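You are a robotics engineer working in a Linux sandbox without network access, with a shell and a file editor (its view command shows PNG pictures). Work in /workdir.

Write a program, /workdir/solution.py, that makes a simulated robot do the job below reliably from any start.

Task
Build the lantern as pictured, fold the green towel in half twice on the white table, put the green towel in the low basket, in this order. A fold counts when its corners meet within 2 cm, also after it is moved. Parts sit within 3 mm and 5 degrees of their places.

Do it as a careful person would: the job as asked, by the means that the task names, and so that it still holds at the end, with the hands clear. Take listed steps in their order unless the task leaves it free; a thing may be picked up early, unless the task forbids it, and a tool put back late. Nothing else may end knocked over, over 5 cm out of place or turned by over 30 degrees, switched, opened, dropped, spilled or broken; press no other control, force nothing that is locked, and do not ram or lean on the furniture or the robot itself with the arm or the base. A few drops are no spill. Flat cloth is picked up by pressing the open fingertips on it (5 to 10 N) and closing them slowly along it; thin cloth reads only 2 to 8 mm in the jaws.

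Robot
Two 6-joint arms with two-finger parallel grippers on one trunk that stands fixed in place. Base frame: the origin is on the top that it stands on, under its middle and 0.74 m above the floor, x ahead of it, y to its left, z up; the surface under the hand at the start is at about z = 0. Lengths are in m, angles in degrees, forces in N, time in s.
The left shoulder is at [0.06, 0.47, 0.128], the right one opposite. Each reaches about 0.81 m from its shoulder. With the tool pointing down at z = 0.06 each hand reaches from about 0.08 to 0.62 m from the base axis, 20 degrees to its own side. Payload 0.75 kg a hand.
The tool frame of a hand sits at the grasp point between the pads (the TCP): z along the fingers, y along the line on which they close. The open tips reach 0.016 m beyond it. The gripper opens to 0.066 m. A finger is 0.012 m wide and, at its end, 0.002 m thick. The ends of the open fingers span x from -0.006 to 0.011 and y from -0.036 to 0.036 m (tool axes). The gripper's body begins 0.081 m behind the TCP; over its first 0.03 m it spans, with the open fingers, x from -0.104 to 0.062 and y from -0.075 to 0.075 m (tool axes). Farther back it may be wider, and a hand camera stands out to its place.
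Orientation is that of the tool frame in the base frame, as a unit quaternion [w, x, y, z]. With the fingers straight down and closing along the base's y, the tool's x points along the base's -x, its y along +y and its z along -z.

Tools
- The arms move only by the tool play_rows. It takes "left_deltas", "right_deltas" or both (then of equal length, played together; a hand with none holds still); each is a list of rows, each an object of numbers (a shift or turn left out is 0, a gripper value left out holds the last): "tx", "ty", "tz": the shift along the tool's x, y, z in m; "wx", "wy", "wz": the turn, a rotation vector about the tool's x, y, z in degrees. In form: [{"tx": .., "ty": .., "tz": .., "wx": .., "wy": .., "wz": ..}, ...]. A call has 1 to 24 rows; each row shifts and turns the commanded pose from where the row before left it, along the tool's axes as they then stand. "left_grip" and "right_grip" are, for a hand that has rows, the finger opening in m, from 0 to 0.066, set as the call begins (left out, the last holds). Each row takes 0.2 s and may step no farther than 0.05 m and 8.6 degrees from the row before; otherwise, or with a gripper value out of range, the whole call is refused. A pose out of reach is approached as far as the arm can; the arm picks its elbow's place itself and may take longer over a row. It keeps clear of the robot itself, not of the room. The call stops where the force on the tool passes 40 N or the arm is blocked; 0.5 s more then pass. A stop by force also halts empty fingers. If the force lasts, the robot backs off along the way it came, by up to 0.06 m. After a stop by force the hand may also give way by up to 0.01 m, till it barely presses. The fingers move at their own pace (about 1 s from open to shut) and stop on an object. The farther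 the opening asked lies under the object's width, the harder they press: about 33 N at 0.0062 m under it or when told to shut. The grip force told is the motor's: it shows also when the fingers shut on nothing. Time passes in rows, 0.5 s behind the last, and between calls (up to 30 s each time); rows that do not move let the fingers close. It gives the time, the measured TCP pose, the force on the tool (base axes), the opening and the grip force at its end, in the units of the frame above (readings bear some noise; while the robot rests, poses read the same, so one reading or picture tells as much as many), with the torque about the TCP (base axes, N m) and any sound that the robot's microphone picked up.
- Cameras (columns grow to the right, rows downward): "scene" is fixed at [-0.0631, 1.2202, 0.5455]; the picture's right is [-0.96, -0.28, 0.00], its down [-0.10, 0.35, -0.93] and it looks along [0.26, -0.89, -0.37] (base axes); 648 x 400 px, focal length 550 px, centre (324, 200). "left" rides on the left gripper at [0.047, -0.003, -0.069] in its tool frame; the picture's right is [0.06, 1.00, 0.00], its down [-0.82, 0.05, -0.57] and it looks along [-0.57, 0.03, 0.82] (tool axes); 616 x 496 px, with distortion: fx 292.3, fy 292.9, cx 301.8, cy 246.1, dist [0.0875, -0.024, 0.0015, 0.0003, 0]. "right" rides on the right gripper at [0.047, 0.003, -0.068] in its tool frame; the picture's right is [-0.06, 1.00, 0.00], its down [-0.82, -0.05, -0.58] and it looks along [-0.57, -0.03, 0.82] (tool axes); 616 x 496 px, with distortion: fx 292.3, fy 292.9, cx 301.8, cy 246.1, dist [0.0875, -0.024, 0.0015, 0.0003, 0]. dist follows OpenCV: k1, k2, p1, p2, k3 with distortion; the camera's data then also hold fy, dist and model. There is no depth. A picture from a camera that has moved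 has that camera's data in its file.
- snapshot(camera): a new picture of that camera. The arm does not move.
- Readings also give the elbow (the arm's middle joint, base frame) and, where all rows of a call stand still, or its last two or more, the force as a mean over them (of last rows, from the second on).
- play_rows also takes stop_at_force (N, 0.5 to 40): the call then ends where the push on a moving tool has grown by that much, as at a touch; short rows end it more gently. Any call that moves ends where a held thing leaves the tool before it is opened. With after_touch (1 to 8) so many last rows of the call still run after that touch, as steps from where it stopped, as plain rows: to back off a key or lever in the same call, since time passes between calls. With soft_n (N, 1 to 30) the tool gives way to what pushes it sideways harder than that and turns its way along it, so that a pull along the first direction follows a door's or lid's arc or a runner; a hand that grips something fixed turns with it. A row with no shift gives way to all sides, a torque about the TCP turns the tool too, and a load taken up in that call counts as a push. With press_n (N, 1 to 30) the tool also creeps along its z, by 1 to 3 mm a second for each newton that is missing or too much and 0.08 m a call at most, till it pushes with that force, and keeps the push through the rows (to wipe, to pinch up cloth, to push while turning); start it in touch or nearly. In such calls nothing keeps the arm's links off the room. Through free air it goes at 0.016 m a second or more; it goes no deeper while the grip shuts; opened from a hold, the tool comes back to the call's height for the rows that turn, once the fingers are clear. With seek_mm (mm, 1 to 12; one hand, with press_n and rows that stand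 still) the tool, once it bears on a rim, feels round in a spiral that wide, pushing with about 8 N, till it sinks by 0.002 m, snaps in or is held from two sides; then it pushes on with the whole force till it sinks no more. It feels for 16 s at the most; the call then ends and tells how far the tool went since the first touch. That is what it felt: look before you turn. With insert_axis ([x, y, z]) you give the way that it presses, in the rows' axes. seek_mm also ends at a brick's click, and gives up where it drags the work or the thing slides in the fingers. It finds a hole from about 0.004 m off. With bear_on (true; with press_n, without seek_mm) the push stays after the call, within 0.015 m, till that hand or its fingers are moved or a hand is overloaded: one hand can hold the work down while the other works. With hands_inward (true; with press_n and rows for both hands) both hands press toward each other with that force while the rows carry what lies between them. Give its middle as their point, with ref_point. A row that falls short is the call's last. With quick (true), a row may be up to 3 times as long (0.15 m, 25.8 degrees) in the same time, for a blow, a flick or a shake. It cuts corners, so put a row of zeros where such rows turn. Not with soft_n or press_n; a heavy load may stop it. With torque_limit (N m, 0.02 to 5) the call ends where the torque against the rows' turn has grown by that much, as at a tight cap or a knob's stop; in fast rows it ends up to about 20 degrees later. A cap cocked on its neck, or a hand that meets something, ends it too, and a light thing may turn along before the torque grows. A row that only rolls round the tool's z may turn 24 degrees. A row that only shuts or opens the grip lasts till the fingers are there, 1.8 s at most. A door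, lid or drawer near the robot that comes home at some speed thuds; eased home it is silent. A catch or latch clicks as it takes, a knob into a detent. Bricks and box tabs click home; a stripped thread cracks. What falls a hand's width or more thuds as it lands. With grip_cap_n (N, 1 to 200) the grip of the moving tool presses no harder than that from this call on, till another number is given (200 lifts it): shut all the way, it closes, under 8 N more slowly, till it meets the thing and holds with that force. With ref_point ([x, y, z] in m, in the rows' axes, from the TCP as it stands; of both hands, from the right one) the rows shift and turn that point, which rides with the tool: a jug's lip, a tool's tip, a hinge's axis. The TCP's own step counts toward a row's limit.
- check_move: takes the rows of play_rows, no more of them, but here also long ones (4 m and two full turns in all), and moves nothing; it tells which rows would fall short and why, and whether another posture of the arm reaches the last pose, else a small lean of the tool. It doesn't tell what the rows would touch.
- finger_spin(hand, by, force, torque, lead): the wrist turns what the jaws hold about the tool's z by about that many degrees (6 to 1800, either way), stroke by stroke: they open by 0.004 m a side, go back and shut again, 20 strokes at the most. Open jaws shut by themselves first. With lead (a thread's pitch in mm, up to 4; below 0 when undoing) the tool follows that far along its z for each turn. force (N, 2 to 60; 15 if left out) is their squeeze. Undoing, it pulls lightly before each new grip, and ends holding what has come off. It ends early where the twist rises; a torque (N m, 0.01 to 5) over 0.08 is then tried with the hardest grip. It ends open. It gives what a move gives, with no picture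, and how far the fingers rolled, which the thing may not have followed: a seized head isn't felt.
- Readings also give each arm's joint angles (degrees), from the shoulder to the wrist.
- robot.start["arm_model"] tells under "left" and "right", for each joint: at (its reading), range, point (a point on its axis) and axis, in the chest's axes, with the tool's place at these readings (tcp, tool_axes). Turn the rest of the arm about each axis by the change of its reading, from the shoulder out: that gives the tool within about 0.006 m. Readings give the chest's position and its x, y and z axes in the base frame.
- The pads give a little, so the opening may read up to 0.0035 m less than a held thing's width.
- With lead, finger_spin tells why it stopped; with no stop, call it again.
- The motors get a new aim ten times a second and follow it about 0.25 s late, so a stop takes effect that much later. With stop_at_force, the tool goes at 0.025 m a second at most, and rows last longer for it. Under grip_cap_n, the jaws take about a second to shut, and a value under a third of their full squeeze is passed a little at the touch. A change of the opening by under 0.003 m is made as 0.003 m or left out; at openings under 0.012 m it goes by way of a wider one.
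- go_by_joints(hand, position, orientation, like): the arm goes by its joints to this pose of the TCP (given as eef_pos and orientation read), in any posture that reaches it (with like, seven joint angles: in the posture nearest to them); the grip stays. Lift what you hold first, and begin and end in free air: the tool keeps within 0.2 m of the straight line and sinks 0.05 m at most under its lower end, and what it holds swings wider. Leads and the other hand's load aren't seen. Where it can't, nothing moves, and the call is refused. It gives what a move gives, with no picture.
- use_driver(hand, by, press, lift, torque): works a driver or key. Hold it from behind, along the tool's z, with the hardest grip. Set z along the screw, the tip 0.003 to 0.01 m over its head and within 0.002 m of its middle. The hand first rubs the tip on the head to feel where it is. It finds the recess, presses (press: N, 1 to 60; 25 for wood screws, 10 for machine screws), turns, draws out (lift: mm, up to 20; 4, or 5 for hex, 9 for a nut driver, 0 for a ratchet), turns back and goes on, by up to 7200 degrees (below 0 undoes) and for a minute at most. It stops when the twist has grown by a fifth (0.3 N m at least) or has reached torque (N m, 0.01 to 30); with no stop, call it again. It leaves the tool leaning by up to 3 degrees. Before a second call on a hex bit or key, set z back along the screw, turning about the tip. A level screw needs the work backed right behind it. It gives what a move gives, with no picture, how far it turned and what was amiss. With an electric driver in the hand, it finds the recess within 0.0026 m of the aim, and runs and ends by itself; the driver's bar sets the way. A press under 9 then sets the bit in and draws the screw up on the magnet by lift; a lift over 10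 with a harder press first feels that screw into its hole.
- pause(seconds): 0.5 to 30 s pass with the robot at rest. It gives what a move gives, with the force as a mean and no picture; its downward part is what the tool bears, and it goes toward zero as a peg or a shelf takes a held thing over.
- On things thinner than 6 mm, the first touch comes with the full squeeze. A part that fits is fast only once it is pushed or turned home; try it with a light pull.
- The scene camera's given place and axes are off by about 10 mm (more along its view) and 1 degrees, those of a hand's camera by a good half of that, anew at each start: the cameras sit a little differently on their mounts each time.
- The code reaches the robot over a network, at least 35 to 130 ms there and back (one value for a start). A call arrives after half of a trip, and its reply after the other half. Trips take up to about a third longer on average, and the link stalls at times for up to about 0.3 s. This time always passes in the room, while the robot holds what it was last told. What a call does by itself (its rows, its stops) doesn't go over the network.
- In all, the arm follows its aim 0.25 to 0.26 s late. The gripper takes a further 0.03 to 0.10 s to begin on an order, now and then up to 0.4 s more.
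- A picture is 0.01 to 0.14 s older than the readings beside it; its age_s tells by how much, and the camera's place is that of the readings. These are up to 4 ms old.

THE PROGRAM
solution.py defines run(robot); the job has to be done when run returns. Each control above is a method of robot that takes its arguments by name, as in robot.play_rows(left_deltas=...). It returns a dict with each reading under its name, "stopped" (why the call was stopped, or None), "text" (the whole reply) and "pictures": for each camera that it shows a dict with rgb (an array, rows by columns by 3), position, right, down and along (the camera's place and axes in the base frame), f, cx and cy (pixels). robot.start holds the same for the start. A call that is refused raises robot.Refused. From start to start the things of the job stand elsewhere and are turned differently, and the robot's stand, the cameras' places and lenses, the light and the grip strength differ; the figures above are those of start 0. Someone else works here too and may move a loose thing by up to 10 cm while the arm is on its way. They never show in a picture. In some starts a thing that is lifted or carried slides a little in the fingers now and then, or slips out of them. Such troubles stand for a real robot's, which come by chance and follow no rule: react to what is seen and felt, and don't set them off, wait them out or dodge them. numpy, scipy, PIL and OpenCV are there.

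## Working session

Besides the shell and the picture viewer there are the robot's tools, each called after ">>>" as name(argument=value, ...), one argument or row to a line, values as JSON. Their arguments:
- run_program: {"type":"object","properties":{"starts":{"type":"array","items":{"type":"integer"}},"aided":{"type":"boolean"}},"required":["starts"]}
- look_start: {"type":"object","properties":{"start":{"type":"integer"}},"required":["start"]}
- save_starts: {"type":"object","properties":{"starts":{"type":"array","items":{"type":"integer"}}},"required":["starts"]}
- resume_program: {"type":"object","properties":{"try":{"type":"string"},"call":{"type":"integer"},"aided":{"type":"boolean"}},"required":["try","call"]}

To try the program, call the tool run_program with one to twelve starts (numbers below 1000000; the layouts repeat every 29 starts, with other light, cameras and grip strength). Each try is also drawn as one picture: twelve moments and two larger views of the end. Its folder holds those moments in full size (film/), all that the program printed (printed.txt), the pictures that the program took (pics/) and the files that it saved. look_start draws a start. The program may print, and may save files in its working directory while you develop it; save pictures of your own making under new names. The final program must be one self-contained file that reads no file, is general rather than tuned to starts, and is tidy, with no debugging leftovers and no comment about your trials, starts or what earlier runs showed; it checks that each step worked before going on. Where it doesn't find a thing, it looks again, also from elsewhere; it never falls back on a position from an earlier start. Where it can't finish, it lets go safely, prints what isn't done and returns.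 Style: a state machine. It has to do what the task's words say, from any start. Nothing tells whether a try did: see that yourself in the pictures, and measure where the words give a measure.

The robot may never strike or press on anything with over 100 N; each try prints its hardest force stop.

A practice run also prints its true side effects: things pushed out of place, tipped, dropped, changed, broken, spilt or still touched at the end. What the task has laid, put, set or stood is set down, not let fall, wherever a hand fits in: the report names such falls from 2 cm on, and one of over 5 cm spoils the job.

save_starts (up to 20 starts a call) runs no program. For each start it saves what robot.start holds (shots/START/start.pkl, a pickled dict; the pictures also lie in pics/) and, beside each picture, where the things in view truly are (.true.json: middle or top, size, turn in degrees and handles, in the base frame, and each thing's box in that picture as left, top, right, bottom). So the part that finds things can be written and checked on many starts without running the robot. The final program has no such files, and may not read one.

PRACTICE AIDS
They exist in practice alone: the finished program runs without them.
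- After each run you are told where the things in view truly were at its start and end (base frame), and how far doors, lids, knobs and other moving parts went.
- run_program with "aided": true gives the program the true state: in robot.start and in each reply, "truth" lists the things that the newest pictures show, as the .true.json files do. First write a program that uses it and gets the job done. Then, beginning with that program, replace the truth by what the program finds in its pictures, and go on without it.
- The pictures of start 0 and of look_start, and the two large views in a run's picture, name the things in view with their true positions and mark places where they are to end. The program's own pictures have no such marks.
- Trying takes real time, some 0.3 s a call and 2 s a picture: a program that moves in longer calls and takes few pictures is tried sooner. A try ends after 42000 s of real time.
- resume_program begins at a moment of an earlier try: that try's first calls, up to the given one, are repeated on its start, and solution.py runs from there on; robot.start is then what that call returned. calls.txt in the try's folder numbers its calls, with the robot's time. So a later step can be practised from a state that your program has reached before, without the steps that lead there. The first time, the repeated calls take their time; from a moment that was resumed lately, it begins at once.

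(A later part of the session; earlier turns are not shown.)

```bash
cd /workdir && cat src/30_arm.py && cat dev/hooks.py dev/note.py dev/st.py && ls runs 2>/dev/null | tail -12; ls
```

```text
# ---------------------------------------------------------------- arms

UPPER_ARM, FOREARM, HAND = np.array([0.05955, 0.0, 0.3]), 0.3, 0.1998
JOINT_LIMITS = np.array([[-172, -100, 22, -100, 12, -170], [172, 67, 174, 100, 122, 170]])
FRICTION = np.array([0.17, 0.17, 0.4, 0.2, 0.22, 0.15])    # how far each joint trails its command, degrees
SHOULDER_FRICTION, SHOULDER_SAG = 1.1, 2.45                # more of it, and sag, for each metre of reach
STILL = dict.fromkeys(("tx", "ty", "tz", "wx", "wy", "wz"), 0.0)
OPEN = 0.066
TIPS = np.array([0.0025, 0.0, 0.016])                      # between the fingertips, tool frame


def tips_at(point, R):
    return Pose(point - R @ TIPS, R)


class Arm:
    """One arm: its kinematics, its calibration and its moves. Poses are true poses unless named otherwise."""

    def __init__(self, rig, side):
        self.rig, self.side = rig, side
        start = rig.robot.start
        self.shoulder = np.add(start["arm_model"][side]["point"][1], start["chest position"])
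        self.errors = np.zeros(12)         # joint offsets; shift and turn of the hand on the wrist (mm, degrees)
        self.tint = np.ones(3)             # the white table as this hand's camera shows it
        self.read(start)
        picture = start["pictures"][side]
        axes = Rotation.from_matrix(np.c_[picture["right"], picture["down"], picture["along"]]).as_matrix()
        self.mount = self.read_pose.inverse() * Pose(picture["position"], axes)
        self.restart()

    def read(self, reply):
        w, x, y, z = reply[self.side + "_orientation"]
        self.read_pose = Pose(reply[self.side + "_eef_pos"], Rotation.from_quat([x, y, z, w]).as_matrix())
        self.joints = self.solve(self.read_pose, stretch=True)
        self.opening = reply[self.side + "_gripper_width"]
        self.force = np.array(reply[self.side + "_ft_force"])

    def chain(self, joints):
        upper = about_z(joints[0]) @ about_y(joints[1])
        fore = upper @ about_y(joints[2])
        R = fore @ about_z(joints[3]) @ about_y(joints[4]) @ about_z(joints[5])
        return Pose(self.shoulder + upper @ UPPER_ARM + fore[:, 2] * FOREARM + R[:, 2] * HAND, R)

    def solve(self, pose, stretch=False):
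        """Joint angles, elbow up, for a pose as the arm reads it; None beyond its reach."""
        wrist = pose.p - pose.R[:, 2] * HAND - self.shoulder
        upper, skew = length(UPPER_ARM), np.arctan2(UPPER_ARM[0], UPPER_ARM[2])
        cosine = (wrist @ wrist - upper ** 2 - FOREARM ** 2) / (2 * upper * FOREARM)
        if abs(cosine) > 1 and not stretch:
            return None
        bend = np.arccos(np.clip(cosine, -1, 1))
        lift = (np.arctan2(length(wrist[:2]), wrist[2]) - skew
                - np.arctan2(FOREARM * np.sin(bend), upper + FOREARM * np.cos(bend)))
        waist, lift, elbow = heading(wrist), np.degrees(lift), np.degrees(bend + skew)
        M = (about_z(waist) @ about_y(lift + elbow)).T @ pose.R
        return np.array([waist, lift, elbow, heading(M[:, 2]), np.degrees(np.arccos(np.clip(M[2, 2], -1, 1))),
                         heading([-M[2, 0], M[2, 1]])])

    def true_pose(self, joints, errors=None):
        errors = self.errors if errors is None else errors
        return self.chain(joints + errors[:6]) * Pose.of(errors[6:])

    def joints_for(self, pose, margin=0.0):
        """The readings at which the hand truly has this pose; None where it cannot."""
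        joints = self.solve(pose * Pose.of(self.errors[6:]).inverse())
        if joints is None:
            return None
        joints = joints - self.errors[:6]
        return joints if (JOINT_LIMITS[0] + margin < joints).all() and (joints < JOINT_LIMITS[1] - margin).all() else None

    def reaches(self, *poses):
        return all(self.joints_for(pose) is not None for pose in poses)

    @property
    def pose(self):
        return self.true_pose(self.joints)

    @property
    def tips(self):
        return self.pose.outward(TIPS)

    @property
    def target(self):
        return self.true_pose(self.aim)

    def bearing(self, point):
        return heading(np.asarray(point)[:2] - self.shoulder[:2])

    def needs(self, pose):
        joints = self.joints_for(pose)
        if joints is None:
            raise Trouble(f"the {self.side} hand cannot reach {pose.p.round(3)}")
        return joints

    def swing(self, pose, pace=1.0, start=None):
        """Joint angles, row by row, of an arc about the shoulder to this pose."""
        start, goal = self.aim if start is None else start, self.needs(pose)
        first, last = (self.chain(np.r_[0, q[1:]]).p - self.shoulder for q in (start, goal))
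        travel = length(last - first) + np.radians(abs(goal[0] - start[0])) * max(first[0], last[0])
        turn = np.abs(goal - start)
        spin = abs(goal[0] - start[0] - goal[5] + start[5]) + turn[3] + abs((goal - start)[[1, 2, 4]].sum())
        count = int(max(travel / 0.04, spin / 7.5, turn.max() / 12) / pace) + 1
        path = []
        for share in np.linspace(0, 1, count + 1)[1:-1]:
            joints = start + (goal - start) * share
            place = self.shoulder + about_z(joints[0]) @ (first + (last - first) * share)
            path.append(self.solve(Pose(place, self.chain(joints).R), stretch=True))
        return path + [goal]

    def line(self, *poses, step=0.02, start=None):
        """Joint angles, row by row, of straight lines through these poses."""
        start, path = start or self.target, []
        for pose in poses:
            count = int(max(length(pose.p - start.p) / step, length(turn_of(start.R.T @ pose.R)) / 7.5)) + 1
            path += [self.needs(start.toward(pose, (i + 1) / count)) for i in range(count)]
            start = pose
        return path

    def rows_to(self, joints):
        """Rows to these joint angles; the command leads each joint by its friction."""
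        reach = length((self.chain(joints).p - self.shoulder)[:2])
        friction = FRICTION + np.eye(6)[1] * SHOULDER_FRICTION * reach
        self.lead = np.clip(self.lead + 8 * (joints - self.aim), -friction, friction)
        self.aim = joints
        start, goal = self.command, self.chain(joints + self.lead - np.eye(6)[1] * SHOULDER_SAG * (reach - 0.24))
        whole = start.inverse() * goal
        count = int(max(length(whole.p) / 0.049, length(turn_of(whole.R)) / 8.5)) + 1
        rows = []
        for i in range(count):
            pose = start.toward(goal, (i + 1) / count)
            step = self.command.inverse() * pose
            shift, turn = step.p.round(4), turn_of(step.R).round(2)       # as finely as the robot takes them
            rows.append(dict(zip(STILL, map(float, np.r_[shift, turn]))))
            self.command = self.command * Pose(shift, turned(turn))
        return rows

    def restart(self):
        """After a stop the robot's command starts afresh from where the hand is."""
        self.command, self.aim, self.lead, self.trust = self.read_pose, self.joints, np.zeros(6), 1.0

    def follow_press(self):
        """A call with a set push moves the command along the fingers, to somewhat beyond the touch."""
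        along = self.read_pose.R[:, 2]
        self.command = self.command.shifted(along * ((self.read_pose.p - self.chain(self.aim).p) @ along + 0.01))
        self.aim, self.trust = self.joints, 1.0

    def learn(self):
        """A hand that has come to rest off its aim in free air tells where the command really is."""
        aim = self.chain(self.aim)
        self.command = aim.toward(self.read_pose, self.trust) * aim.inverse() * self.command
        self.trust = max(0.5, self.trust * 0.7)

    def play(self, path, grip=None, **options):
        return self.rig.play({self: path}, {self: grip}, **options)

    def go(self, pose, grip=None, pace=1.0):
        return self.play(self.swing(pose, pace), grip)

    def move(self, *poses, step=0.02, **options):
        return self.play(self.line(*poses, step=step), **options)

    def hold_still(self, rows, grip=None, **options):
        return self.play([None] * rows, grip, free=False, **options)

    def above(self, pose, height):
        """The pose with the fingertips raised to this height, drawn in where the reach ends."""
        lifted = pose.shifted(UP * max(0.0, height - pose.outward(TIPS)[2]))
        for inward in np.arange(0, 0.2, 0.01) if lifted.p[2] > pose.p[2] else []:
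            drawn_in = lifted.shifted(-direction(self.bearing(pose.p)) * inward)
            if self.reaches(drawn_in) and self.needs(drawn_in)[2] > 32:
                return drawn_in
        return pose

    def rise(self, height):
        """Rows that bring the fingertips up to this height."""
        start = self.target
        top = self.above(start, height)
        return self.line(top, step=0.03) if top.p[2] > start.p[2] + 0.005 else []

    def travel(self, pose, height, grip=None):
        """Goes to a pose with the fingertips at least this high on the way."""
        above = self.above(pose, height)
        path = self.rise(height)
        path += self.swing(above, start=path[-1] if path else None)
        if above.p[2] > pose.p[2]:
            path += self.line(pose, step=0.025, start=above)
        return self.play(path, grip)

    def ease_down(self, pose, drop):
        """Rows that come straight down onto a pose; each joint ends from the same side every time."""
        top, start = pose.shifted(UP * drop), self.target
        path = self.line(start.shifted(UP * max(0.0, top.p[2] - start.p[2])), top, step=0.008)
        side = np.where(self.needs(pose) - path[-1] < -0.02, -1, 1)
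        return path + [path[-1] - side * [0.3, 0, 0, 0.5, 0, 0], path[-1], path[-1]] + self.line(pose, step=0.002, start=top)

    def look(self):
        return View(self.rig.robot.snapshot(camera=self.side)["pictures"][self.side], self)

    def get_to_know_camera(self, views):
        self.mount = find_mount(views, self.mount)
        self.tint = np.median([view.white / view.white[1] for view in views], axis=0)

    def viewpoint(self, place, spot, twist=0.0):
        """The hand at `place` with `spot` in the part of the picture that the fingers leave free."""
        sight = spot - place - UP * 0.06
        lean = np.degrees(np.arctan2(length(sight[:2]) + 0.04, -sight[2])) - 24
        return Pose(place, turned(unit(sight) * twist) @ hand_axes(heading(sight), lean))


class Rig:
    """Both arms and the calls that move them."""

    def __init__(self, robot):
        self.robot = robot
        self.left, self.right = Arm(self, "left"), Arm(self, "right")

    def play(self, paths, grips, free=True, **options):
        """Plays paths of joint angles together; None is a row that stands still."""
        todo = {arm: list(path) for arm, path in paths.items()}
        while any(todo.values()):
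            rows = {arm: [] for arm in todo}
            while any(todo.values()) and max(map(len, rows.values())) < 21:
                for arm, path in todo.items():
                    joints = path.pop(0) if path else None
                    rows[arm] += [STILL] if joints is None else arm.rows_to(joints)
                for some in rows.values():
                    some += [STILL] * (max(map(len, rows.values())) - len(some))
            call = {arm.side + "_deltas": some for arm, some in rows.items()}
            call.update({arm.side + "_grip": float(np.clip(grip, 0, OPEN)) for arm, grip in grips.items() if grip is not None})
            reply = self.robot.play_rows(**call, **options)
            self.left.read(reply)
            self.right.read(reply)
            cut_short = reply["stopped"] or any("out of reach" in key for key in reply)
            for arm in todo:
                if cut_short:
                    arm.restart()
                elif "press_n" in options:
                    arm.follow_press()
                elif free and not any(todo.values()):
                    arm.learn()
            if reply["stopped"] and "stop_at_force" not in options:
                raise Trouble(reply["stopped"].split(";")[0])
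            if cut_short:
                break
        return reply

import io
class Counted:
    def __init__(s,r,n): s.r=r; s.n=n; s.start=r.start; s.Refused=r.Refused
    def __getattr__(s,k):
        f=getattr(s.r,k)
        def g(**kw):
            s.n+=1; out=f(**kw)
            if out.get('stopped'): note('STOPPED',s.n,out['stopped'])
            return out
        return g
class Pick(pickle.Pickler):
    def persistent_id(s,o):
        if isinstance(o,Counted): return ('robot',)
        if isinstance(o,Shape): return ('shape',o.name)
        if isinstance(o,View): return ('none',)
        if isinstance(o,type) and globals().get(o.__name__) is o: return ('class',o.__name__)
class Unpick(pickle.Unpickler):
    def persistent_load(s,p):
        return {'robot':lambda:s.robot,'shape':lambda:globals()[p[1].upper()],'none':lambda:None,'class':lambda:globals()[p[1]]}[p[0]]()
BAIL=2; MEND=False; RESUME=None; UNTIL=None; PATCH=lambda job:None
def tr(job,tag):
    if not job.rig.robot.start.get('truth'): return
    r=job.rig.robot.r.snapshot(camera='scene'); job.rig.robot.n+=1
    t=[x for x in r.get('truth') or [] if x['name']=='green towel']
    if not t: return
    t=t[0]; c=np.array(t['own_corners']); f=lambda c:' '.join('%d,%d,%d'%tuple(np.round(p*1e3)) for p in c)
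    note('TRUTH',f(c),'| rel',' '.join('%d,%d'%tuple(np.round((p-c[2])[:2]*1e3)) for p in c[[0,1,3]]),'| out',f(np.array(t['corners'])),'top %d open %.2f'%(t['top_z']*1e3,t['lies_open']))
def tints(job,run):
    import glob
    fs=sorted(glob.glob('/workdir/runs/%s*/v0*.pkl'%run))[:30]; ds=[pickle.load(open(f,'rb')) for f in fs]
    for a in (job.rig.left,job.rig.right):
        vs=[View(d['pic'],a) for d in [d for d in ds if d['side']==a.side][:10]]; a.tint=np.median([v.white/v.white[1] for v in vs],axis=0)
def run(robot):
    if RESUME:
        import glob
        u=Unpick(open(glob.glob('/workdir/runs/%s*/ck%03d.pkl'%RESUME)[0],'rb')); u.robot=robot=Counted(robot,RESUME[1]); job=u.load()
    else:
        robot=Counted(robot,0); job=Job(robot)
    job.attempts=getattr(job,'attempts',0); job.good_folds=getattr(job,'good_folds',job.towel.folds if job.towel else 0); job.in_basket=False; PATCH(job); t0=time.time()
    while job.state and job.state!=UNTIL:
        Pick(open('ck%03d.pkl'%robot.n,'wb')).dump(job); note('==',job.state,'call',robot.n,'real',int(time.time()-t0))
        st=job.state; job.step()
        if job.towel and (job.setbacks>=BAIL or job.state=='open_fold' and not MEND) or job.setbacks>=BAIL+3: break
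        if st in ('open_flap','slide_towel','fold_once','fold_twice','pick_up_towel','lay_in_basket','let_go','open_fold') : tr(job,st)
    Pick(open('ck%03d.pkl'%robot.n,'wb')).dump(job); note('== end',job.state,'call',robot.n,'real',int(time.time()-t0))

import time, pickle, os
np.set_printoptions(precision=1,suppress=True,linewidth=200)
START=int(os.getcwd().split('start')[-1]) if 'start' in os.getcwd() else -1
LOG=[]
def note(*a):
    print(*['[%.2f %.2f]'%(x.match,x.extent) if isinstance(x,Sighting) else '%.1f'%x if isinstance(x,float) else x for x in a],file=open('notes.txt','a'))
_look=Arm.look
def look(self):
    r=self.rig.robot.snapshot(camera=self.side); p=r['pictures'][self.side]
    LOG.append(dict(side=self.side,pic=p,joints=self.joints,opening=self.opening,errors=self.errors.copy(),mount=(self.mount.p,self.mount.R),truth=r.get('truth')))
    pickle.dump(LOG[-1],open('v%03d.pkl'%(len(LOG)-1),'wb')); note('#',len(LOG)-1)
    return View(p,self)
Arm.look=look
import sys,glob,re
import numpy as np
# one line per step: corner misfits (c1,c2,c3 against c0), and the grips
for d in sorted(glob.glob('/workdir/runs/%s*'%sys.argv[1])):
    st=''; out=[]; ws=[]; last=None
    def flush():
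        global ws,last
        if last is None: return
        c,top=last; f=lambda v:'%d,%d'%tuple(v[:2])
        if st in('fold_once','mend_half'): t='1-0 %s 2-3 %s'%(f(c[1]-c[0]),f(c[2]-c[3]))
        elif st in('open_flap','slide_towel','let_go'): t=None
        else: t=' '.join(f(c[i]-c[0]) for i in (1,2,3))+' MAX %d'%max(np.linalg.norm((a-b)[:2]) for a in c for b in c)
        out.append('\n   %s@%s %s | %s top %s'%(st,call,' '.join(ws),t,top) if t else ' %s(%s)'%(st[:4],' '.join(ws+[top]))); ws=[]; last=None
    for l in open(d+'/notes.txt'):
        l=re.sub(' +',' ',l).replace('[ ','[').replace(' ]',']'); w=l.split()
        if l.startswith('=='): flush(); st=w[1]; call=w[-3]
        elif l.startswith('take'): ws.append(w[1][0]+w[-1])
        elif l.startswith('shut'): ws.append('w'+'/'.join(w[1:]))
        elif l.startswith('pinch'): ws.append('F%.0f'%float(w[-1].strip(']')))
        elif l.startswith('goal'): ws.append('g'+','.join(w[2:]).replace('.','').strip('[]'))
        elif l.startswith('TROUBLE'):
            if any(k in st for k in ('flap','towel','fold','half','quart','basket')): ws.append('!'+l[8:40].strip()+'!')
            else: out.append('!')
        elif l.startswith('misfit'): out.append('  seen'+l[l.index('['):].strip().replace('.',''))
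        elif l.startswith('TRUTH'): last=np.array([list(map(int,p.split(','))) for p in w[1:5]]),l.split('top ')[1].split()[0]
    flush(); print(d.split('_')[-1],''.join(out),'END',st)
074_start127
074_start128
074_start129
075_start129
076_start130
076_start131
076_start132
076_start133
076_start134
076_start136
076_start137
076_start142
dev
mk.sh
out
pics
runs
shots
solution.py
src
start0
```

```bash
cd /workdir && cat src/50_lantern.py
```

```text
# ---------------------------------------------------------------- building the lantern

SEAT = {FOOT: 0.0, CUP: 0.024, TEALIGHT: 0.0287, GLASS: 0.024, BAND: 0.024, CROWN: 0.088}    # above the table
MOUTH = {FOOT: 0.0, CUP: 0.030, TEALIGHT: 0.038, GLASS: 0.030, BAND: 0.094, CROWN: 0.094}   # where it enters
# Where the fingertips take each part: how far ahead of them its axis is, their height on it and its width there.
# The band is wider than the jaws open, so it is taken by a chord.
GRIP = {FOOT: (0.0, 0.025, 0.055), CUP: (0.0, 0.008, 0.045), TEALIGHT: (0.0, 0.010, 0.038),
        GLASS: (0.0, 0.050, 0.062), BAND: (0.019, 0.003, 0.065), CROWN: (0.0, 0.008, 0.064)}
BAND_SQUEEZE = 0.0626                                      # a harder grip would shoot it out of the jaws
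CLEAR_HEIGHT = 0.135

# Looks over the left arm's side of the table: bearing, reach, height, yaw from the bearing, lean.
SURVEY = [(-35, 0.33, 0.23, 0, 15), (-65, 0.33, 0.23, 0, 10), (-75, 0.17, 0.22, -15, -3), (-35, 0.16, 0.22, 0, -3),
          (5, 0.17, 0.22, 10, -3), (0, 0.33, 0.23, 0, 15), (-5, 0.36, 0.21, -75, 10), (-25, 0.44, 0.20, -110, 5),
          (-55, 0.42, 0.20, 80, 10), (-65, 0.30, 0.19, 60, 20)]
SURVEY_AGAIN = [(-45, 0.42, 0.2, 20, 10), (-20, 0.42, 0.2, 0, 10), (5, 0.42, 0.2, 10, 10), (25, 0.28, 0.22, 0, 5),
                (-15, 0.25, 0.2, 30, 0), (-55, 0.24, 0.2, -30, 0), (-70, 0.38, 0.2, -50, 5), (-80, 0.26, 0.2, -45, 5),
                (-40, 0.30, 0.2, 150, 0), (-60, 0.44, 0.2, 0, 5)]


def hand_hull(opening):
    """Points on the outside of the hand, tool frame."""
    half = opening / 2 / MM
    fingers = [(x + (x - 2.5) * share * 1.3, side * (half + 3 + 19 * share), 16 - 44 * share)
               for x in (-6, 2.5, 11) for side in (1, -1) for share in (0, 0.25, 0.5, 1, 1.5)]
    body = [(x, y, -81) for x in (-35, 0, 35) for y in (-75, -40, 0, 40, 75)]
    ends = [(x, y, z) for x, z in ((-104, -81), (-70, -81), (45, -52), (66, -62)) for y in (-25, 0, 25)]
    return np.array(fingers + body + ends) * MM


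def clearance(points, posts):
    """Least distance of points from upright posts (x, y, radius, height)."""
    aside = np.linalg.norm(points[:, None, :2] - posts[:, :2], axis=2) - posts[:, 2]
    above = points[:, 2:] - posts[:, 3]
    return np.where((aside > 0) & (above > 0), np.hypot(aside, above), np.maximum(aside, above)).min()


class Lantern:
    """The left arm's work: it finds the parts and fits them together one by one."""

    def __init__(self, rig):
        self.rig, self.arm = rig, rig.left
        self.places = {}                   # where each loose part, and the foot, stands
        self.fitted = []                   # parts that sit on the foot
        self.views, self.ground = [], None
        self.held = None                   # pose of the part in the hand, tool frame
        self.taken_at = None               # the hand's pose when it took that part
        self.width, self.lean, self.tries = 0.0, 0.0, 0
        self.foot_lost = False

    def stack(self, foot=None):
        foot = self.places[FOOT] if foot is None else foot
        return {shape: Pose(foot + UP * SEAT[shape]) for shape in [FOOT] + self.fitted}

    def standing(self, but=None):
        things = {**{shape: Pose(place) for shape, place in self.places.items()}, **self.stack()}
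        return {shape: pose for shape, pose in things.items() if shape is not but}

    def look_around(self, stations):
        views = []
        for bearing, reach, height, yaw, lean in stations:
            place = at_height(self.arm.shoulder + direction(bearing) * reach, height)
            self.arm.travel(Pose(place, hand_axes(bearing + yaw, lean)), CLEAR_HEIGHT, OPEN)
            views.append(self.arm.look())
        return views

    def sightings_in(self, views, slack):
        for view in views:
            view.place()
        found = [sight(view, shape, Pose(place), self.standing(but=shape), slack, least=0.72)
                 for view in views for shape, place in self.places.items()]
        return [s for s in found if s and s.extent > 0.4 and colour_fits(s)]

    def survey(self):
        """Finds all parts and calibrates the left arm on them."""
        views = self.look_around(SURVEY)
        self.arm.get_to_know_camera(views)
        for slack, stations in ((0.06, []), (0.015, []), (0.015, SURVEY_AGAIN)):
            views += self.look_around(stations)
            for view in views:
                view.place()
            sightings = agreed([s for view in views for s in spot_parts(view, PARTS, slack)], 1.2 * slack)
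            if len(sightings) < 6:
                raise Trouble("hardly any of the lantern's parts are in sight")
            self.places = calibrate([self.arm], sightings, {})
            if slack < 0.05 and len(self.places) == len(PARTS):
                self.views = views
                return
        raise Trouble("some of the lantern's parts are not in sight")

    def calibrate_other_arm(self, arm):
        """The right arm looks at the same parts, so that both arms agree on where things are."""
        nearest = sorted(self.places.values(), key=lambda place: place[1])
        views = []
        for i, (bearing, reach, height, twist) in enumerate([(55, 0.33, 0.25, 0), (70, 0.45, 0.17, -35), (62, 0.56, 0.24, 35),
                                                             (50, 0.52, 0.27, -30), (72, 0.55, 0.16, 30), (65, 0.42, 0.30, 0),
                                                             (75, 0.28, 0.16, 30)]):
            place = at_height(arm.shoulder + direction(bearing) * reach, height)
            pose = arm.viewpoint(place, nearest[i % 3], twist)
            if arm.reaches(pose):
                arm.go(pose, OPEN)
                views.append(arm.look())
        arm.get_to_know_camera(views)
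        for view in views:
            view.place()
        sightings = [s for view in views for s in spot_parts(view, PARTS, 0.08)]
        sightings = [s for s in sightings if length(s.pose.p - self.places[s.shape]) < 0.11]
        if len(sightings) < 3:
            raise Trouble("the right hand does not see the lantern's parts")
        calibrate([arm], sightings, self.places)
        sightings = self.sightings_in(self.views + views, 0.01)
        self.places.update(calibrate([self.arm, arm], sightings, {}))
        for view in self.views:
            view.place()
        self.ground = Ground(self.views, self.places, self.arm.shoulder)

    def gripping(self, shape, place, yaw, lean):
        """The hand's pose when it holds the part that stands at `place`."""
        ahead, height, _ = GRIP[shape]
        height += 0.004 * np.sin(np.radians(abs(lean)))
        return tips_at(place - direction(yaw) * ahead + UP * height, hand_axes(yaw, lean))

    def opening_for(self, shape):
        return min(OPEN, GRIP[shape][2] + 0.012)

    def best_way(self, shape, place, leans, headroom=0.06):
        """The yaw and lean at which the hand takes a part at `place` with the most room around it."""
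        posts = [(*pose.p[:2], other.radius, pose.p[2] + other.height) for other, pose in self.standing(but=shape).items()
                 if length((pose.p - place)[:2]) > 0.01]
        base = self.arm.shoulder[:2]
        posts = np.array(posts + [(*base, 0.11, 0.012), (*base, 0.06, 0.2), (0, 0, 0.05, 0.5)])
        hull, bearing = hand_hull(self.opening_for(shape)), self.arm.bearing(place)
        best_lean, widest = (-10, 160) if shape is BAND else (0, 130)
        ways = []
        for lean in leans:
            for turn in np.arange(-widest, widest, 10) + 3.7 * self.tries % 10:
                pose = self.gripping(shape, place, bearing + turn, lean)
                joints = [self.arm.joints_for(p, margin=5) for p in (pose, pose.shifted(UP * headroom))]
                if all(q is not None and q[2] > 36 for q in joints):
                    points = pose.outward(hull)
                    room = min(clearance(points, posts), 0.02) + min(self.ground.chart.lookup(self.ground.room, points).min(), 0.01)
                    awkward = 0.04 * abs(turn) + (0.7 if shape is BAND else 0.5 if lean < 0 else 0.2) * abs(lean - best_lean)
                    ways.append((room / MM - awkward, bearing + turn, lean))
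        if not ways:
            raise Trouble(f"the {shape.name} is out of reach")
        return max(ways)[1:]

    def find_foot(self, view, slack, in_hand=None):
        """Sights the foot under the parts that sit on it; a large slack searches the table round about."""
        def others(foot):
            things = {**self.standing(), **self.stack(foot), **(in_hand or {})}
            return {shape: pose for shape, pose in things.items() if shape is not FOOT}

        place = self.places[FOOT]
        if slack > 0.02 and len(Outline(view, FOOT, Pose(place), others(place)).points) >= 14:
            shifts = Chart((-slack, -slack), (slack, slack), 0.003).points().reshape(-1, 3)
            place = best_shift(view, FOOT, Pose(place), others(place), shifts, 0.003).p
        found = sight(view, FOOT, Pose(place), others(place), min(slack, 0.012), least=0.75)
        if found and found.extent > 0.2 and abs(found.pose.p[2]) < 0.006:
            self.places[FOOT], self.foot_lost = found.pose.p, False
            note("foot", found.pose.p / MM, found)
            return True
        return False

    def look_for(self, shape):
        """Looks for a part that is not where it was: from near by, then from all over."""
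        arm, was = self.arm, self.places[shape]
        stations = sorted(SURVEY + SURVEY_AGAIN, key=lambda s: length(
            (arm.shoulder + direction(s[0]) * s[1] + direction(s[0] + s[3]) * 0.08 - was)[:2]))
        for station in stations:
            view, = self.look_around([station])
            found = [s for s in spot_parts(view, PARTS, 0.012) if s.shape is shape]
            if found:
                self.places[shape] = at_height(found[0].pose.p, 0)
            if self.find_foot(view, 0.12) if shape is FOOT else found:
                return
        raise Trouble(f"the {shape.name} is not in sight")

    def carry(self, shape, goal):
        """Takes the held part to a pose: round the loose parts rather than over them, and no higher than it takes."""
        arm, things = self.arm, self.standing(but=shape)
        start, end = (at_height((pose * self.held).p, 0) for pose in (arm.target, goal))
        ways = []
        for aside in (0.0, 0.04, -0.04, 0.08, -0.08, 0.12, -0.12):
            bend = np.cross(UP, unit(end - start)) * aside
            way = np.vstack([np.linspace(start, (start + end) / 2 + bend, 10), np.linspace((start + end) / 2 + bend, end, 10)])
            gaps = {other: np.linalg.norm(way[:, :2] - pose.p[:2], axis=1).min() for other, pose in things.items()}
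            height = max([0.02] + [things[other].p[2] + other.height for other in things if gaps[other] < 0.17]) + 0.022 + GRIP[shape][1]
            free = min([0.01] + [gaps[other] - other.radius - shape.radius for other in self.places if other not in (shape, FOOT)])
            middle = arm.above(arm.target.toward(goal, 0.5).shifted(bend), height)
            if not aside or arm.reaches(middle) and self.ground.chart.lookup(self.ground.room, way[9:10]) > 0.11:
                ways.append((free - 0.15 * abs(aside), height, [middle] if aside else []))
        _, height, stops = max(ways, key=lambda way: way[0])
        for pose in stops + [goal]:
            arm.travel(pose, height)

    def site(self):
        """Where to build: a spot with room round it, in easy reach and well away from the towel."""
        spots = self.ground.chart.points().reshape(-1, 3)
        reach = np.linalg.norm(spots[:, :2] - self.arm.shoulder[:2], axis=1)
        gaps = np.min([np.linalg.norm(spots - place, axis=1) - shape.radius
                       for shape, place in self.places.items() if shape is not FOOT], axis=0) - FOOT.radius
        room = self.ground.room.ravel()
        merit = (2 * np.minimum(gaps, 0.045) + np.minimum(spots[:, 1] - self.ground.towel_side, 0.29) + np.minimum(room, 0.12)
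                 - 0.3 * np.maximum(np.abs(reach - 0.32) - 0.05, 0))
        staying = np.linalg.norm(spots - self.places[FOOT], axis=1) < 0.005
        usable = (gaps > 0.015) & (room > 0.07) & (self.ground.bare_room.ravel() > 0.03) & (0.2 < reach) & (reach < 0.45)
        return spots[np.where(staying, merit + 0.015, np.where(usable, merit, -1)).argmax()]

    def pick(self, shape):
        arm, place = self.arm, self.places[shape]
        level = place[2] if place[2] > 0.01 else 0.0
        self.tries += 1
        yaw, self.lean = self.best_way(shape, place, range(-20, 36, 5))
        back = -direction(yaw) * (0.005 if shape is BAND else 0.0)       # the band is nudged into the jaws
        over = UP * (shape.height - GRIP[shape][1] + 0.004)
        lookout = self.gripping(shape, place + over, yaw, self.lean) * Pose([0.012, 0, -0.045])
        arm.travel(lookout, CLEAR_HEIGHT, self.opening_for(shape))
        for slack in (0.012, 0.003):
            found = sight(arm.look(), shape, Pose(place), self.standing(but=shape), slack, least=0.55)
            if not found:
                self.look_for(shape)
                raise Trouble(f"the {shape.name} has been moved")
            ray = found.pose.p - found.view.camera.p
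            place = found.pose.p + ray * (np.clip(found.pose.p[2], level - 0.002, level + 0.004) - found.pose.p[2]) / ray[2]
            hover = self.gripping(shape, place + over + back, yaw, self.lean)
            note("pick", shape.name, yaw, self.lean, place / MM, found)
            for attempt in range(6):
                miss = (hover.outward(TIPS) - arm.tips) @ about_z(yaw)
                if length(miss) < 0.002 and abs(miss[1]) < max(0.0005, (self.opening_for(shape) - GRIP[shape][2]) / 5):
                    break
                arm.play(arm.ease_down(hover, 0.005))
                if slack > 0.01:
                    break
        self.places[shape] = place
        grip = self.gripping(shape, place, yaw, self.lean)
        arm.move(grip.shifted(back), grip.shifted(-1.4 * back), step=0.003, free=False)
        for attempt in range(3):
            high = arm.tips[2] - grip.outward(TIPS)[2]
            if abs(high) < 0.001:
                break
            if high > 0.005:
                raise Trouble(f"a finger has come down on the {shape.name}")
            arm.move(arm.target.shifted(-UP * high), step=0.001, free=False)
        if shape is BAND:
            place = self.places[BAND] = at_height(arm.tips + direction(yaw) * GRIP[BAND][0], place[2])
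        arm.hold_still(5, grip=BAND_SQUEEZE if shape is BAND else 0)
        self.held, self.taken_at, self.width = arm.pose.inverse() * Pose(place), arm.target, arm.opening
        note("gripped", arm.opening / MM, (arm.pose.p - arm.target.p) / MM, arm.force)
        if abs(arm.opening - GRIP[shape][2]) > (0.0008 if shape is BAND else 0.005):
            raise Trouble(f"the fingers have missed the {shape.name}")
        arm.move(arm.target.shifted(UP * 0.04), step=0.01)
        self.measure_held(shape, arm.look(), 0.005)

    def is_holding(self):
        least = BAND_SQUEEZE + 0.0006 if self.width > BAND_SQUEEZE + 0.0015 else max(0.03, self.width - 0.003)
        return self.held is not None and least < self.arm.opening < self.width + 0.002

    def measure_held(self, shape, view, slack=0.004):
        found = sight(view, shape, view.tool * self.held, self.standing(but=shape), slack, lean=1.5, least=0.5)
        if not found or not self.is_holding():
            raise Trouble(f"the {shape.name} is not held as it should be")
        self.held = view.tool.inverse() * found.pose
        note("held", self.held.p / MM, found.pose.R[:2, 2] * 57.3, found, self.arm.opening / MM)

    def measure_seat(self, shape, view, slack):
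        """The lantern's axis at table level, from the outlines of the foot and the glass; None if neither shows."""
        in_hand = {shape: view.tool * self.held}
        seen = self.find_foot(view, slack, in_hand)
        found = [self.places[FOOT]] if seen else []
        foot, things = self.places[FOOT], {**self.standing(), **in_hand}
        glass = GLASS in self.fitted and sight(view, GLASS, things.pop(GLASS), things, least=0.6)
        if glass and glass.extent > 0.2:
            ray = glass.pose.outward(UP * GLASS.height) - view.camera.p
            rim = view.camera.p + ray * (foot[2] + SEAT[GLASS] + GLASS.height - view.camera.p[2]) / ray[2]
            note("glass", rim / MM, glass)
            if length((rim - foot)[:2]) < 0.004:
                found.append(at_height(rim, foot[2]))
        return np.mean(found, axis=0) if found else None

    def upright(self, yaw):
        """The hand's axes that have the held part upright."""
        R = hand_axes(yaw, self.lean)
        return turned(np.degrees(np.cross(R @ self.held.R[:, 2], UP))) @ R

    def holding_at(self, place, R):
        return Pose(place - R @ self.held.p, R)

    def let_go(self, shape):
        arm = self.arm
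        start = arm.target.shifted(UP * np.clip(arm.pose.p[2] - arm.target.p[2], 0.0, 0.01))
        if length(start.p - arm.target.p) > 0.001:
            arm.move(start.shifted(-UP * 0.0005), free=False)
        for attempt in range(3):
            arm.hold_still(3, grip=self.opening_for(shape))
            if arm.opening > self.opening_for(shape) - (0.0005 if shape is BAND else 0.003):
                break
            arm.hold_still(2, grip=arm.opening - 0.005)        # the gripper ignores an order that changes too little
        self.held = None
        away = -unit(at_height(start.R[:, 2] - start.R[:, 0], 0))
        if shape is BAND:
            start = start.shifted(away * 0.025 + UP * 0.002)
        arm.move(start, start.shifted(UP * 0.02), start.shifted(UP * 0.05 + away * 0.001 * max(self.lean, 0)), step=0.006)

    def put_back(self, shape):
        """Frees the hand; a part that it still holds goes back where it was taken."""
        arm = self.arm
        arm.hold_still(1)
        if self.is_holding() and length(arm.target.p - self.taken_at.p) > 0.003:
            self.carry(shape, self.taken_at.shifted(UP * 0.02))
            arm.move(self.taken_at, step=0.004, free=False)
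        self.let_go(shape)

    def set_down(self, shape, place):
        arm = self.arm
        R = self.upright(self.best_way(shape, place, [self.lean])[0])
        self.carry(shape, self.holding_at(place + UP * 0.02, R))
        self.measure_held(shape, arm.look())
        arm.move(self.holding_at(place - UP * 0.003, R), step=0.003, free=False)
        self.places[shape] = at_height((arm.pose * self.held).p, 0)
        self.let_go(shape)

    def lookouts(self, shape, view):
        """Poses near that of the view from which the foot should show beside the held part, the best first."""
        rated = []
        for shift in Chart((-0.12, -0.12), (0.13, 0.13), 0.06).points(0.05).reshape(-1, 3):
            pose = view.tool.shifted(shift)
            if self.arm.reaches(pose) and self.ground.chart.lookup(self.ground.room, pose.p[None]) > 0.08:
                things = {**self.stack(self.places[FOOT] - shift), shape: view.tool * self.held}
                outline = Outline(view, FOOT, things.pop(FOOT), things)
                shown = view.shows(outline.pixels).sum() if len(outline.pixels) else 0
                rated.append((shown / outline.whole - 1.5 * length(shift), pose))
        return [pose for _, pose in sorted(rated, key=lambda entry: -entry[0])[:4]]

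    def carry_to_lantern(self, shape):
        """Brings the held part over the lantern, also if that has been moved; gives the hand's yaw and the axis."""
        arm = self.arm
        top = max(SEAT[other] + other.height for other in self.stack())
        for attempt in range(3):
            foot = self.places[FOOT]
            yaw, _ = self.best_way(shape, foot + UP * SEAT[shape], [self.lean], top + 0.03 - SEAT[shape])
            self.carry(shape, self.holding_at(foot + UP * (top + 0.02), self.upright(yaw)))
            view = arm.look()
            self.measure_held(shape, view)
            if self.find_foot(view, 0.012, {shape: view.tool * self.held}):
                return yaw, self.places[FOOT]
            for lookout in self.lookouts(shape, view):
                arm.go(lookout)
                view = arm.look()
                if self.find_foot(view, 0.12, {shape: view.tool * self.held}):
                    break
            else:
                break
            if length(self.places[FOOT] - foot) < 0.01:
                return yaw, self.places[FOOT]
        self.foot_lost = True
        raise Trouble("the foot is not where it was")

    def fit(self, shape):
        """Pecks at the seat, in a widening search, till the part goes in; then lowers it home."""
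        arm = self.arm
        yaw, axis = self.carry_to_lantern(shape)
        hover = max(MOUTH[shape] + 0.004, *(SEAT[other] + other.height for other in self.stack()))
        hover += 0.016 if shape is TEALIGHT else 0.0           # any lower, its outline mingles with the cup's
        nudge = np.zeros(3)

        def height():
            return (arm.pose * self.held).p[2] - axis[2]

        for attempt in range(12):
            R = self.upright(yaw)
            arm.play(arm.ease_down(self.holding_at(axis + nudge + UP * hover, R), 0.005))
            view = arm.look()
            self.measure_held(shape, view)
            nudge = 0.5 * nudge - 0.6 * at_height((arm.pose * self.held).p - axis, 0)
            measured = self.measure_seat(shape, view, 0.003)
            axis = axis if measured is None else measured
            aim = axis + nudge + direction(137.5 * attempt) * 0.0008 * np.sqrt(max(0, attempt - 1))
            arm.play(arm.ease_down(self.holding_at(aim + UP * (MOUTH[shape] - 0.005), R), 0.010), free=False)
            note("peck", ((arm.pose * self.held).p - axis - UP * MOUTH[shape]) / MM, arm.force)
            if height() > MOUTH[shape] - 0.002:
                continue
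            for depth in (0.004, 0.007):
                arm.move(self.holding_at(aim + UP * (SEAT[shape] - depth), R), step=0.003, free=False)
                note("down", ((arm.pose * self.held).p - axis - UP * SEAT[shape]) / MM, arm.force, arm.opening / MM)
                if height() > SEAT[shape] - depth + 0.0015:
                    break
            else:
                self.foot_lost = True
                raise Trouble(f"the {shape.name} meets no seat")
            if not self.is_holding():
                raise Trouble(f"the {shape.name} has slipped")
            if height() < SEAT[shape] + 0.0015:
                self.let_go(shape)
                return
        raise Trouble(f"the {shape.name} does not go in")

    def band_shows(self, view):
        """Whether the lower end of the glass, seen from the side, is covered by something dark."""
        foot = self.places[FOOT]
        spokes = np.array([direction(heading(view.camera.p - foot) + angle) for angle in range(-50, 51, 5)])
        band, glass = (np.median([sample(view.light, view.project(foot + spokes * radius + UP * (SEAT[BAND] + z)))[:, 0] for z in heights])
                       for radius, heights in ((BAND.radius, (0.012, 0.014)), (GLASS.radius, (0.024, 0.03))))
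        note("band", band * 100, glass * 100)
        return band < 0.5 * glass

    def is_seated(self, shape):
        """Looks whether the part sits in its place; one that lies askew on the lantern is noted as loose there."""
        arm = self.arm
        for turn in (None, 0, 50, -50):
            if turn is not None:
                yaw = arm.bearing(self.places[FOOT]) + turn
                back, height = (0.11, 0.09) if shape is BAND else (0.05, 0.15)
                pose = arm.viewpoint(self.places[FOOT] - direction(yaw) * back + UP * height, self.places[FOOT] + UP * SEAT[shape])
                if not arm.reaches(pose, pose.shifted(UP * 0.06)):
                    continue
                arm.travel(pose, CLEAR_HEIGHT)
            elif shape is BAND:
                continue
            view = arm.look()
            if not self.find_foot(view, 0.006, {shape: Pose(self.places[FOOT] + UP * SEAT[shape])}):
                continue
            if shape is BAND:
                return self.band_shows(view)
            seat = self.places[FOOT] + UP * SEAT[shape]
            found = sight(view, shape, Pose(seat), self.standing(but=shape), 0.004, lean=3, least=0.65)
            note("after", found and (found.pose.p - seat) / MM, found and found.pose.tilt(), found)
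            if found and found.extent > 0.3 and found.pose.p[2] > seat[2] - 0.003 and (shape is GLASS or colour_fits(found)):
                if length((found.pose.p - seat)[:2]) < 0.004 and found.pose.p[2] < seat[2] + 0.0025 and found.pose.tilt() < 4:
                    return True
                if turn is not None:
                    self.places[shape] = found.pose.p
                    return False
        return False

    def accept(self, shape):
        self.fitted.append(shape)
        del self.places[shape]
```

```bash
cd /workdir && python3 dev/st.py 076; python3 dev/st.py 074; python3 dev/st.py 075
```

```text
start130 !!!! open(l0.0 l3.9 18) open(r3.5 10) slid(10)
   fold_once@308 F12 F11 w6.6/3.9 g-5,1 g1,-2 | 1-0 5,-8 2-3 -6,-13 top 22  seen[4 0] [62 -84]  seen[-2 -9] [-11 -83]
   fold_twice@351 F1 w10.9 g-5,-4 | 5,-9 5,-7 7,1 MAX 10 top 46  seen[2 13] [23 127]
   pick_up_towel@379 F11 w10.9 | 0,4 5,8 7,16 MAX 17 top 374
   lay_in_basket@395  | -26,-14 -24,-13 -22,-14 MAX 29 top 42 END end
start131  open(l5.1 18) open(r3.6 17) slid(11)
   fold_once@258 F2 F12 w4.6/4.0 g-4,-2 g-5,-9 | 1-0 6,-10 2-3 -9,-12 top 23  seen[4 0] [02 -72]  seen[-6 -12] [-31 -131]
   fold_twice@298 F3 w7.6 g-3,1 | 6,-10 16,-14 19,5 MAX 21 top 44  seen[14 26] [123 157]
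   open_fold@329 l0.0 l2.9 | 5,-10 -98,175 13,437 MAX 447 top 32 open(!a corner of the towel is not whe! 32) let_(32) END end
start132 ! open(l3.9 18) open(r3.9 16) slid(12)
   fold_once@265 F10 F10 w7.3/4.2 g-9,1 g-1,-10 | 1-0 7,-9 2-3 -8,-12 top 23  seen[6 1] [61 -84]  seen[-6 -10] [-51 -103]
   fold_twice@313 F5 w12.3 g-11,0 | 7,-9 5,-7 10,5 MAX 14 top 46  seen[-2 17] [-04 147]
   pick_up_towel@341 F9 w10.3 | 9,-5 17,-5 20,1 MAX 20 top 377
   lay_in_basket@358  | -18,-5 -18,-7 -10,-10 MAX 19 top 42 END end
start133  open(l4.1 18) open(r3.7 10) slid(9)
   fold_once@275 F6 F10 w2.7/4.2 g-2,-2 g-4,-12 | 1-0 3,-12 2-3 -11,-14 top 22  seen[3 0] [02 -99]  seen[-4 -12] [-61 -148]
   fold_twice@326 F4 w8.3 g-5,-7 | 2,-11 8,-24 17,-5 MAX 25 top 39  seen[12 26] [181 127]
   open_fold@354 !the left hand cannot reach [0.2! | 2,-11 7,-24 17,-5 MAX 25 top 39 let_(39)  seen[12 25] [12 25] END end
start134 !!! open(l4.6 18) open(r3.8 10) slid(10)
   fold_once@334 F9 F11 w2.7/4.1 g-3,-1 g2,-5 | 1-0 -1,-8 2-3 -8,-14 top 24  seen[-1 1] [02 -73]  seen[-5 -14] [-41 -123]
   fold_twice@380 F0 w7.8 g-2,-3 | -1,-9 5,-11 7,7 MAX 18 top 39  seen[9 27] [94 157]
   open_fold@410 l7.6 | -2,-8 -9,385 11,410 MAX 418 top 38 slid(37)
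   fold_twice@459 F7 w0.0 !the fingers have missed the towe! | -2,-8 -32,384 7,431 MAX 439 top 41 let_(38) END end
start136 !! open(l4.0 18) open(r5.3 9) slid(9)
   fold_once@265 F6 F14 w3.0/4.3 g-4,-4 g-2,-5 | 1-0 6,-17 2-3 -14,-20 top 21  seen[5 0] [32 -141]  seen[-13 -17] [-72 -191]
   open_fold@311 r0.0 r0.0 r2.3 l5.9 | 291,9 279,457 -14,457 MAX 541 top 8 slid(8)
   fold_once@383 F2 F13 w4.3/4.3 g-9,0 g3,-3 | 1-0 1,-10 2-3 -10,-15 top 24  seen[3 1] [41 -71]  seen[-9 -13] [-71 -121]
   fold_twice@431 F-2 w8.9 g-2,-6 | -2,-10 5,-25 10,-6 MAX 25 top 42  seen[-4 27] [18 137]
   open_fold@460 !the left hand cannot reach [0.2! | -2,-10 5,-25 10,-6 MAX 25 top 42 let_(42)  seen[-3 27] [-3 27] END end
start137 ! open(l3.6 18) open(r3.8 39) slid(13)
   fold_once@275 F5 F7 w5.0/3.8 g-7,-3 g-2,-16 | 1-0 8,-11 2-3 -9,-11 top 23  seen[7 0] [01 -101]  seen[-3 -9] [-41 -131]
   fold_twice@323 F8 w8.3 g-8,-7 | 8,-12 8,-24 14,-5 MAX 25 top 49  seen[-4 24] [24 56]
   open_fold@352 !the left hand cannot reach [0.2! | 8,-12 8,-24 14,-5 MAX 25 top 49 let_(49)  seen[6 28] [6 28] END end
start142 !! END end
start122 !!!!!!!!!!!!! END end
start123  open(l4.6 18) open(r3.7 10) slid(10)
   fold_once@256 F6 F8 w7.2/4.0 g-3,1 g0,-9 | 1-0 8,-6 2-3 -5,-12 top 22  seen[7 1] [8 -4]  seen[-2 -8] [1 -6]
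   fold_twice@297 F-0 w10.9 g0,-9 | 9,-7 1,-5 1,4 MAX 13 top 43  seen[0 12] [-1 16]
   pick_up_towel@327 F2 w10.3 | 12,-3 16,-3 15,3 MAX 16 top 111
   lay_in_basket@344  | -13,-14 -16,-15 -11,-6 MAX 21 top 98 END end
start124 ! open(l3.6 18) open(r3.3 10) slid(10)
   fold_once@253 F9 F12 w4.0/4.0 g-13,5 g-0,1 | 1-0 -2,-8 2-3 -5,-9 top 21  seen[2 2] [6 -3]  seen[-2 -8] [0 -7]
   fold_twice@298 F2 w7.9 g-2,9 | -3,-8 0,-22 -3,-9 MAX 22 top 33  seen[-1 16] [2 13]
   pick_up_towel@326 F7 w7.6 | 7,27 18,24 7,46 MAX 46 top 108
   lay_in_basket@341  | -9,82 -29,75 -18,81 MAX 82 top 94 END end
start125 !!! open(l4.0 18) open(r3.6 9) slid(9)
   fold_once@321 F7 F11 w4.0/4.0 g-6,1 g-2,-8 | 1-0 6,-7 2-3 -3,-12 top 23  seen[5 1] [5 -2]  seen[-2 -10] [0 -7]
   fold_twice@364 F0 w7.3 g2,-3 | 6,-8 14,-13 8,4 MAX 19 top 43  seen[8 12] [-2 17]
   pick_up_towel@393 F0 w12.5 | -3,9 6,4 3,20 MAX 20 top 106
   lay_in_basket@407  | -7,5 -11,-2 7,6 MAX 19 top 41 END end
start126 ! open(l5.1 18) open(r4.8 16) slid(11)
   fold_once@268 !the right hand cannot reach [0.5! | 1-0 290,1 2-3 295,-4 top 11 let_(11) END end
start127 !!! open(l3.4 18) open(r3.7 9) slid(9)
   fold_once@287 F12 F7 w7.7/4.0 g-6,-2 g1,-11 | 1-0 13,-7 2-3 -3,-10 top 21  seen[12 1] [11 -5]  seen[-2 -8] [0 -6]
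   fold_twice@337 F4 w7.4 g1,-7 | 13,-8 15,-12 10,5 MAX 19 top 46  seen[10 10] [3 11]
   pick_up_towel@367 F5 w12.0 | 10,-3 23,-5 10,6 MAX 23 top 110
   lay_in_basket@383  | -11,-13 -13,-17 3,-4 MAX 21 top 40 END end
start128 !!!! open(l5.2 18) open(r4.4 13) slid(13)
   fold_once@402 F10 F10 w8.5/5.9 g-7,-3 g1,-8 | 1-0 8,-5 2-3 -3,-9 top 21  seen[8 0] [8 -2]  seen[-1 -8] [1 -8]
   fold_twice@443 F3 w11.8 g-9,-2 | 8,-5 13,-13 7,5 MAX 18 top 45  seen[6 12] [0 12]
   pick_up_towel@470 F11 w10.0 | 2,7 7,7 4,19 MAX 19 top 104
   lay_in_basket@485  | -3,4 -13,-2 3,12 MAX 21 top 39 END end
start129 ! open(l0.3 l3.6 18) open(r3.9 11) slid(11)
   fold_once@259 F9 F9 w7.2/3.9 g-4,-2 g2,-9 | 1-0 11,-8 2-3 -4,-11 top 21  seen[10 0] [9 -3]  seen[-1 -10] [2 -8]
   fold_twice@301 F-2 w6.9 g1,-7 | 12,-8 12,-10 7,6 MAX 16 top 44  seen[7 13] [1 14]
   pick_up_towel@329 F3 w10.5 | 4,14 5,10 2,24 MAX 24 top 106
   lay_in_basket@345  | -9,-1 -9,-2 8,11 MAX 21 top 42 END endTraceback (most recent call last):
  File "/workdir/dev/st.py", line 16, in <module>
    if l.startswith('=='): flush(); st=w[1]; call=w[-3]
                           ~~~~~^^
  File "/workdir/dev/st.py", line 13, in flush
    out.append('\n   %s@%s %s | %s top %s'%(st,call,' '.join(ws),t,top) if t else ' %s(%s)'%(st[:4],' '.join(ws+[top]))); ws=[]; last=None
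                                               ^^^^
NameError: name 'call' is not defined. Did you mean: 'all'?
```

```bash
cd /workdir && grep -n -A60 "== fold_twice" runs/076_start130/notes.txt | cut -c1-220 | head -80; cat runs/076_start142/printed.txt | head -30; grep -n "STOPPED\|TROUBLE\|==" runs/076_start142/notes.txt | cut -c1-300
```

```text
259:== fold_twice call 351 real 706
260-# 97
261-corner [191.8 298. ] 359.0 263.0 0.98 0.86
262-pinch left off 2.1 touch 3.6 a 50.8 side 51.2 [ 2.9 -3.8  1.1]
263-shut 10.9
264-TRUTH 196,-140,3 201,-149,5 202,288,40 221,306,3 | rel -6,-428 -1,-437 19,18 | out 210,297,14 201,-149,5 339,-137,4 314,315,17 top 41 open 0.50
265-room 156.4
266-carried [ 0.5  0.4 -0.1] 10.5
267-# 98
268-corner [ 196.6 -157.9] 460.0 367.0 0.91 0.94
269-goal left [-5. -4.]
270-room 129.0
271-carried [1.8 0.4 1.7] 10.5
272-TRUTH 196,-141,3 201,-150,5 201,-148,15 203,-140,23 | rel -5,7 0,-2 2,8 | out 195,80,15 201,-150,5 339,-145,38 340,74,10 top 46 open 0.27
273-== look_at_towel call 370 real 797
274-# 99
275-# 100
276-spread 2 351.8 [268.5 -35.5] 2.2 [ 198.  -152.2] [ 352.3 -147.9] [334.   78.2] [189.9  80.1]
277-== check_fold call 375 real 804
278-# 101
279-corner [ 199.  -145.2] 455.0 362.0 0.85 0.88
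280-corner [ 197.  -158.2] 461.0 356.0 0.91 0.97
281-misfit left [ 2. 13.] [ 2.3 12.7]
282-== pick_up_towel call 379 real 811
283-# 102
284-corner [ 194.  -149.2] 458.0 359.0 0.91 0.97
285-pinch right off -3.4 touch 7.7 a 61.3 side -40.5 [ 0.5 -0.2 11.3]
286-shut 10.9
287-TRUTH 209,-138,18 210,-136,30 215,-130,52 217,-123,56 | rel -6,-8 -5,-6 2,7 | out 183,56,16 209,-138,18 333,-157,33 328,60,13 top 56 open 0.24
288-room 116.8
289-carried [ 0.3 -1.5 -2.3] 9.0
290-TRUTH 207,-50,334 207,-46,346 212,-42,368 214,-34,374 | rel -5,-8 -5,-4 2,8 | out 163,-9,180 258,-101,284 304,-88,315 296,34,143 top 374 open 0.11
291-== lay_in_basket call 395 real 866
292-room 223.8
293-carried [-1.7 -2.1 -3.1] 9.0
294-# 103
295-basket [ 404. -459.    0.] 0.5 [ 0.  69.1 77.  81.6]
296-room 143.1
297-carried [-1.  -0.9 -2.2] 9.0
298-# 104
299-basket [ 404. -465.    0.] 0.5 [36.8 59.4 62.3 80.6]
300-room -49.1
301-carried [3.9 4.4 1.4] 9.0
302-TRUTH 290,-405,22 292,-412,46 295,-418,65 303,-426,73 | rel -5,13 -3,6 8,-8 | out 290,-405,22 284,-536,26 492,-521,27 469,-380,16 top 73 open 0.22
303-TRUTH 299,-405,7 273,-419,7 275,-418,15 277,-419,25 | rel 24,13 -2,-1 2,-1 | out 273,-419,7 300,-551,9 508,-525,22 482,-382,15 top 42 open 0.25
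304-== check_basket call 405 real 953
305-# 105
306-# 106
307-inside 309.0 [-53.4  -6.5]
308-== finish call 409 real 957
309-== end None call 411 real 959
survey: stopped in row 3 (right hand): the arm was blocked (upper arm on something outside)
place_foot: stopped in row 5 (left hand): the held thing left the tool
1:== survey call 0 real 0
29:STOPPED 60 stopped in row 3 (right hand): the arm was blocked (upper arm on something outside); the commanded pose is now the measured one
30:TROUBLE stopped in row 3 (right hand): the arm was blocked (upper arm on something outside)
31:== survey call 60 real 104
59:== place_foot call 120 real 198
65:STOPPED 127 stopped in row 5 (left hand): the held thing left the tool; the commanded pose is now the measured one
66:TROUBLE stopped in row 5 (left hand): the held thing left the tool
67:== end put_back call 127 real 209
```

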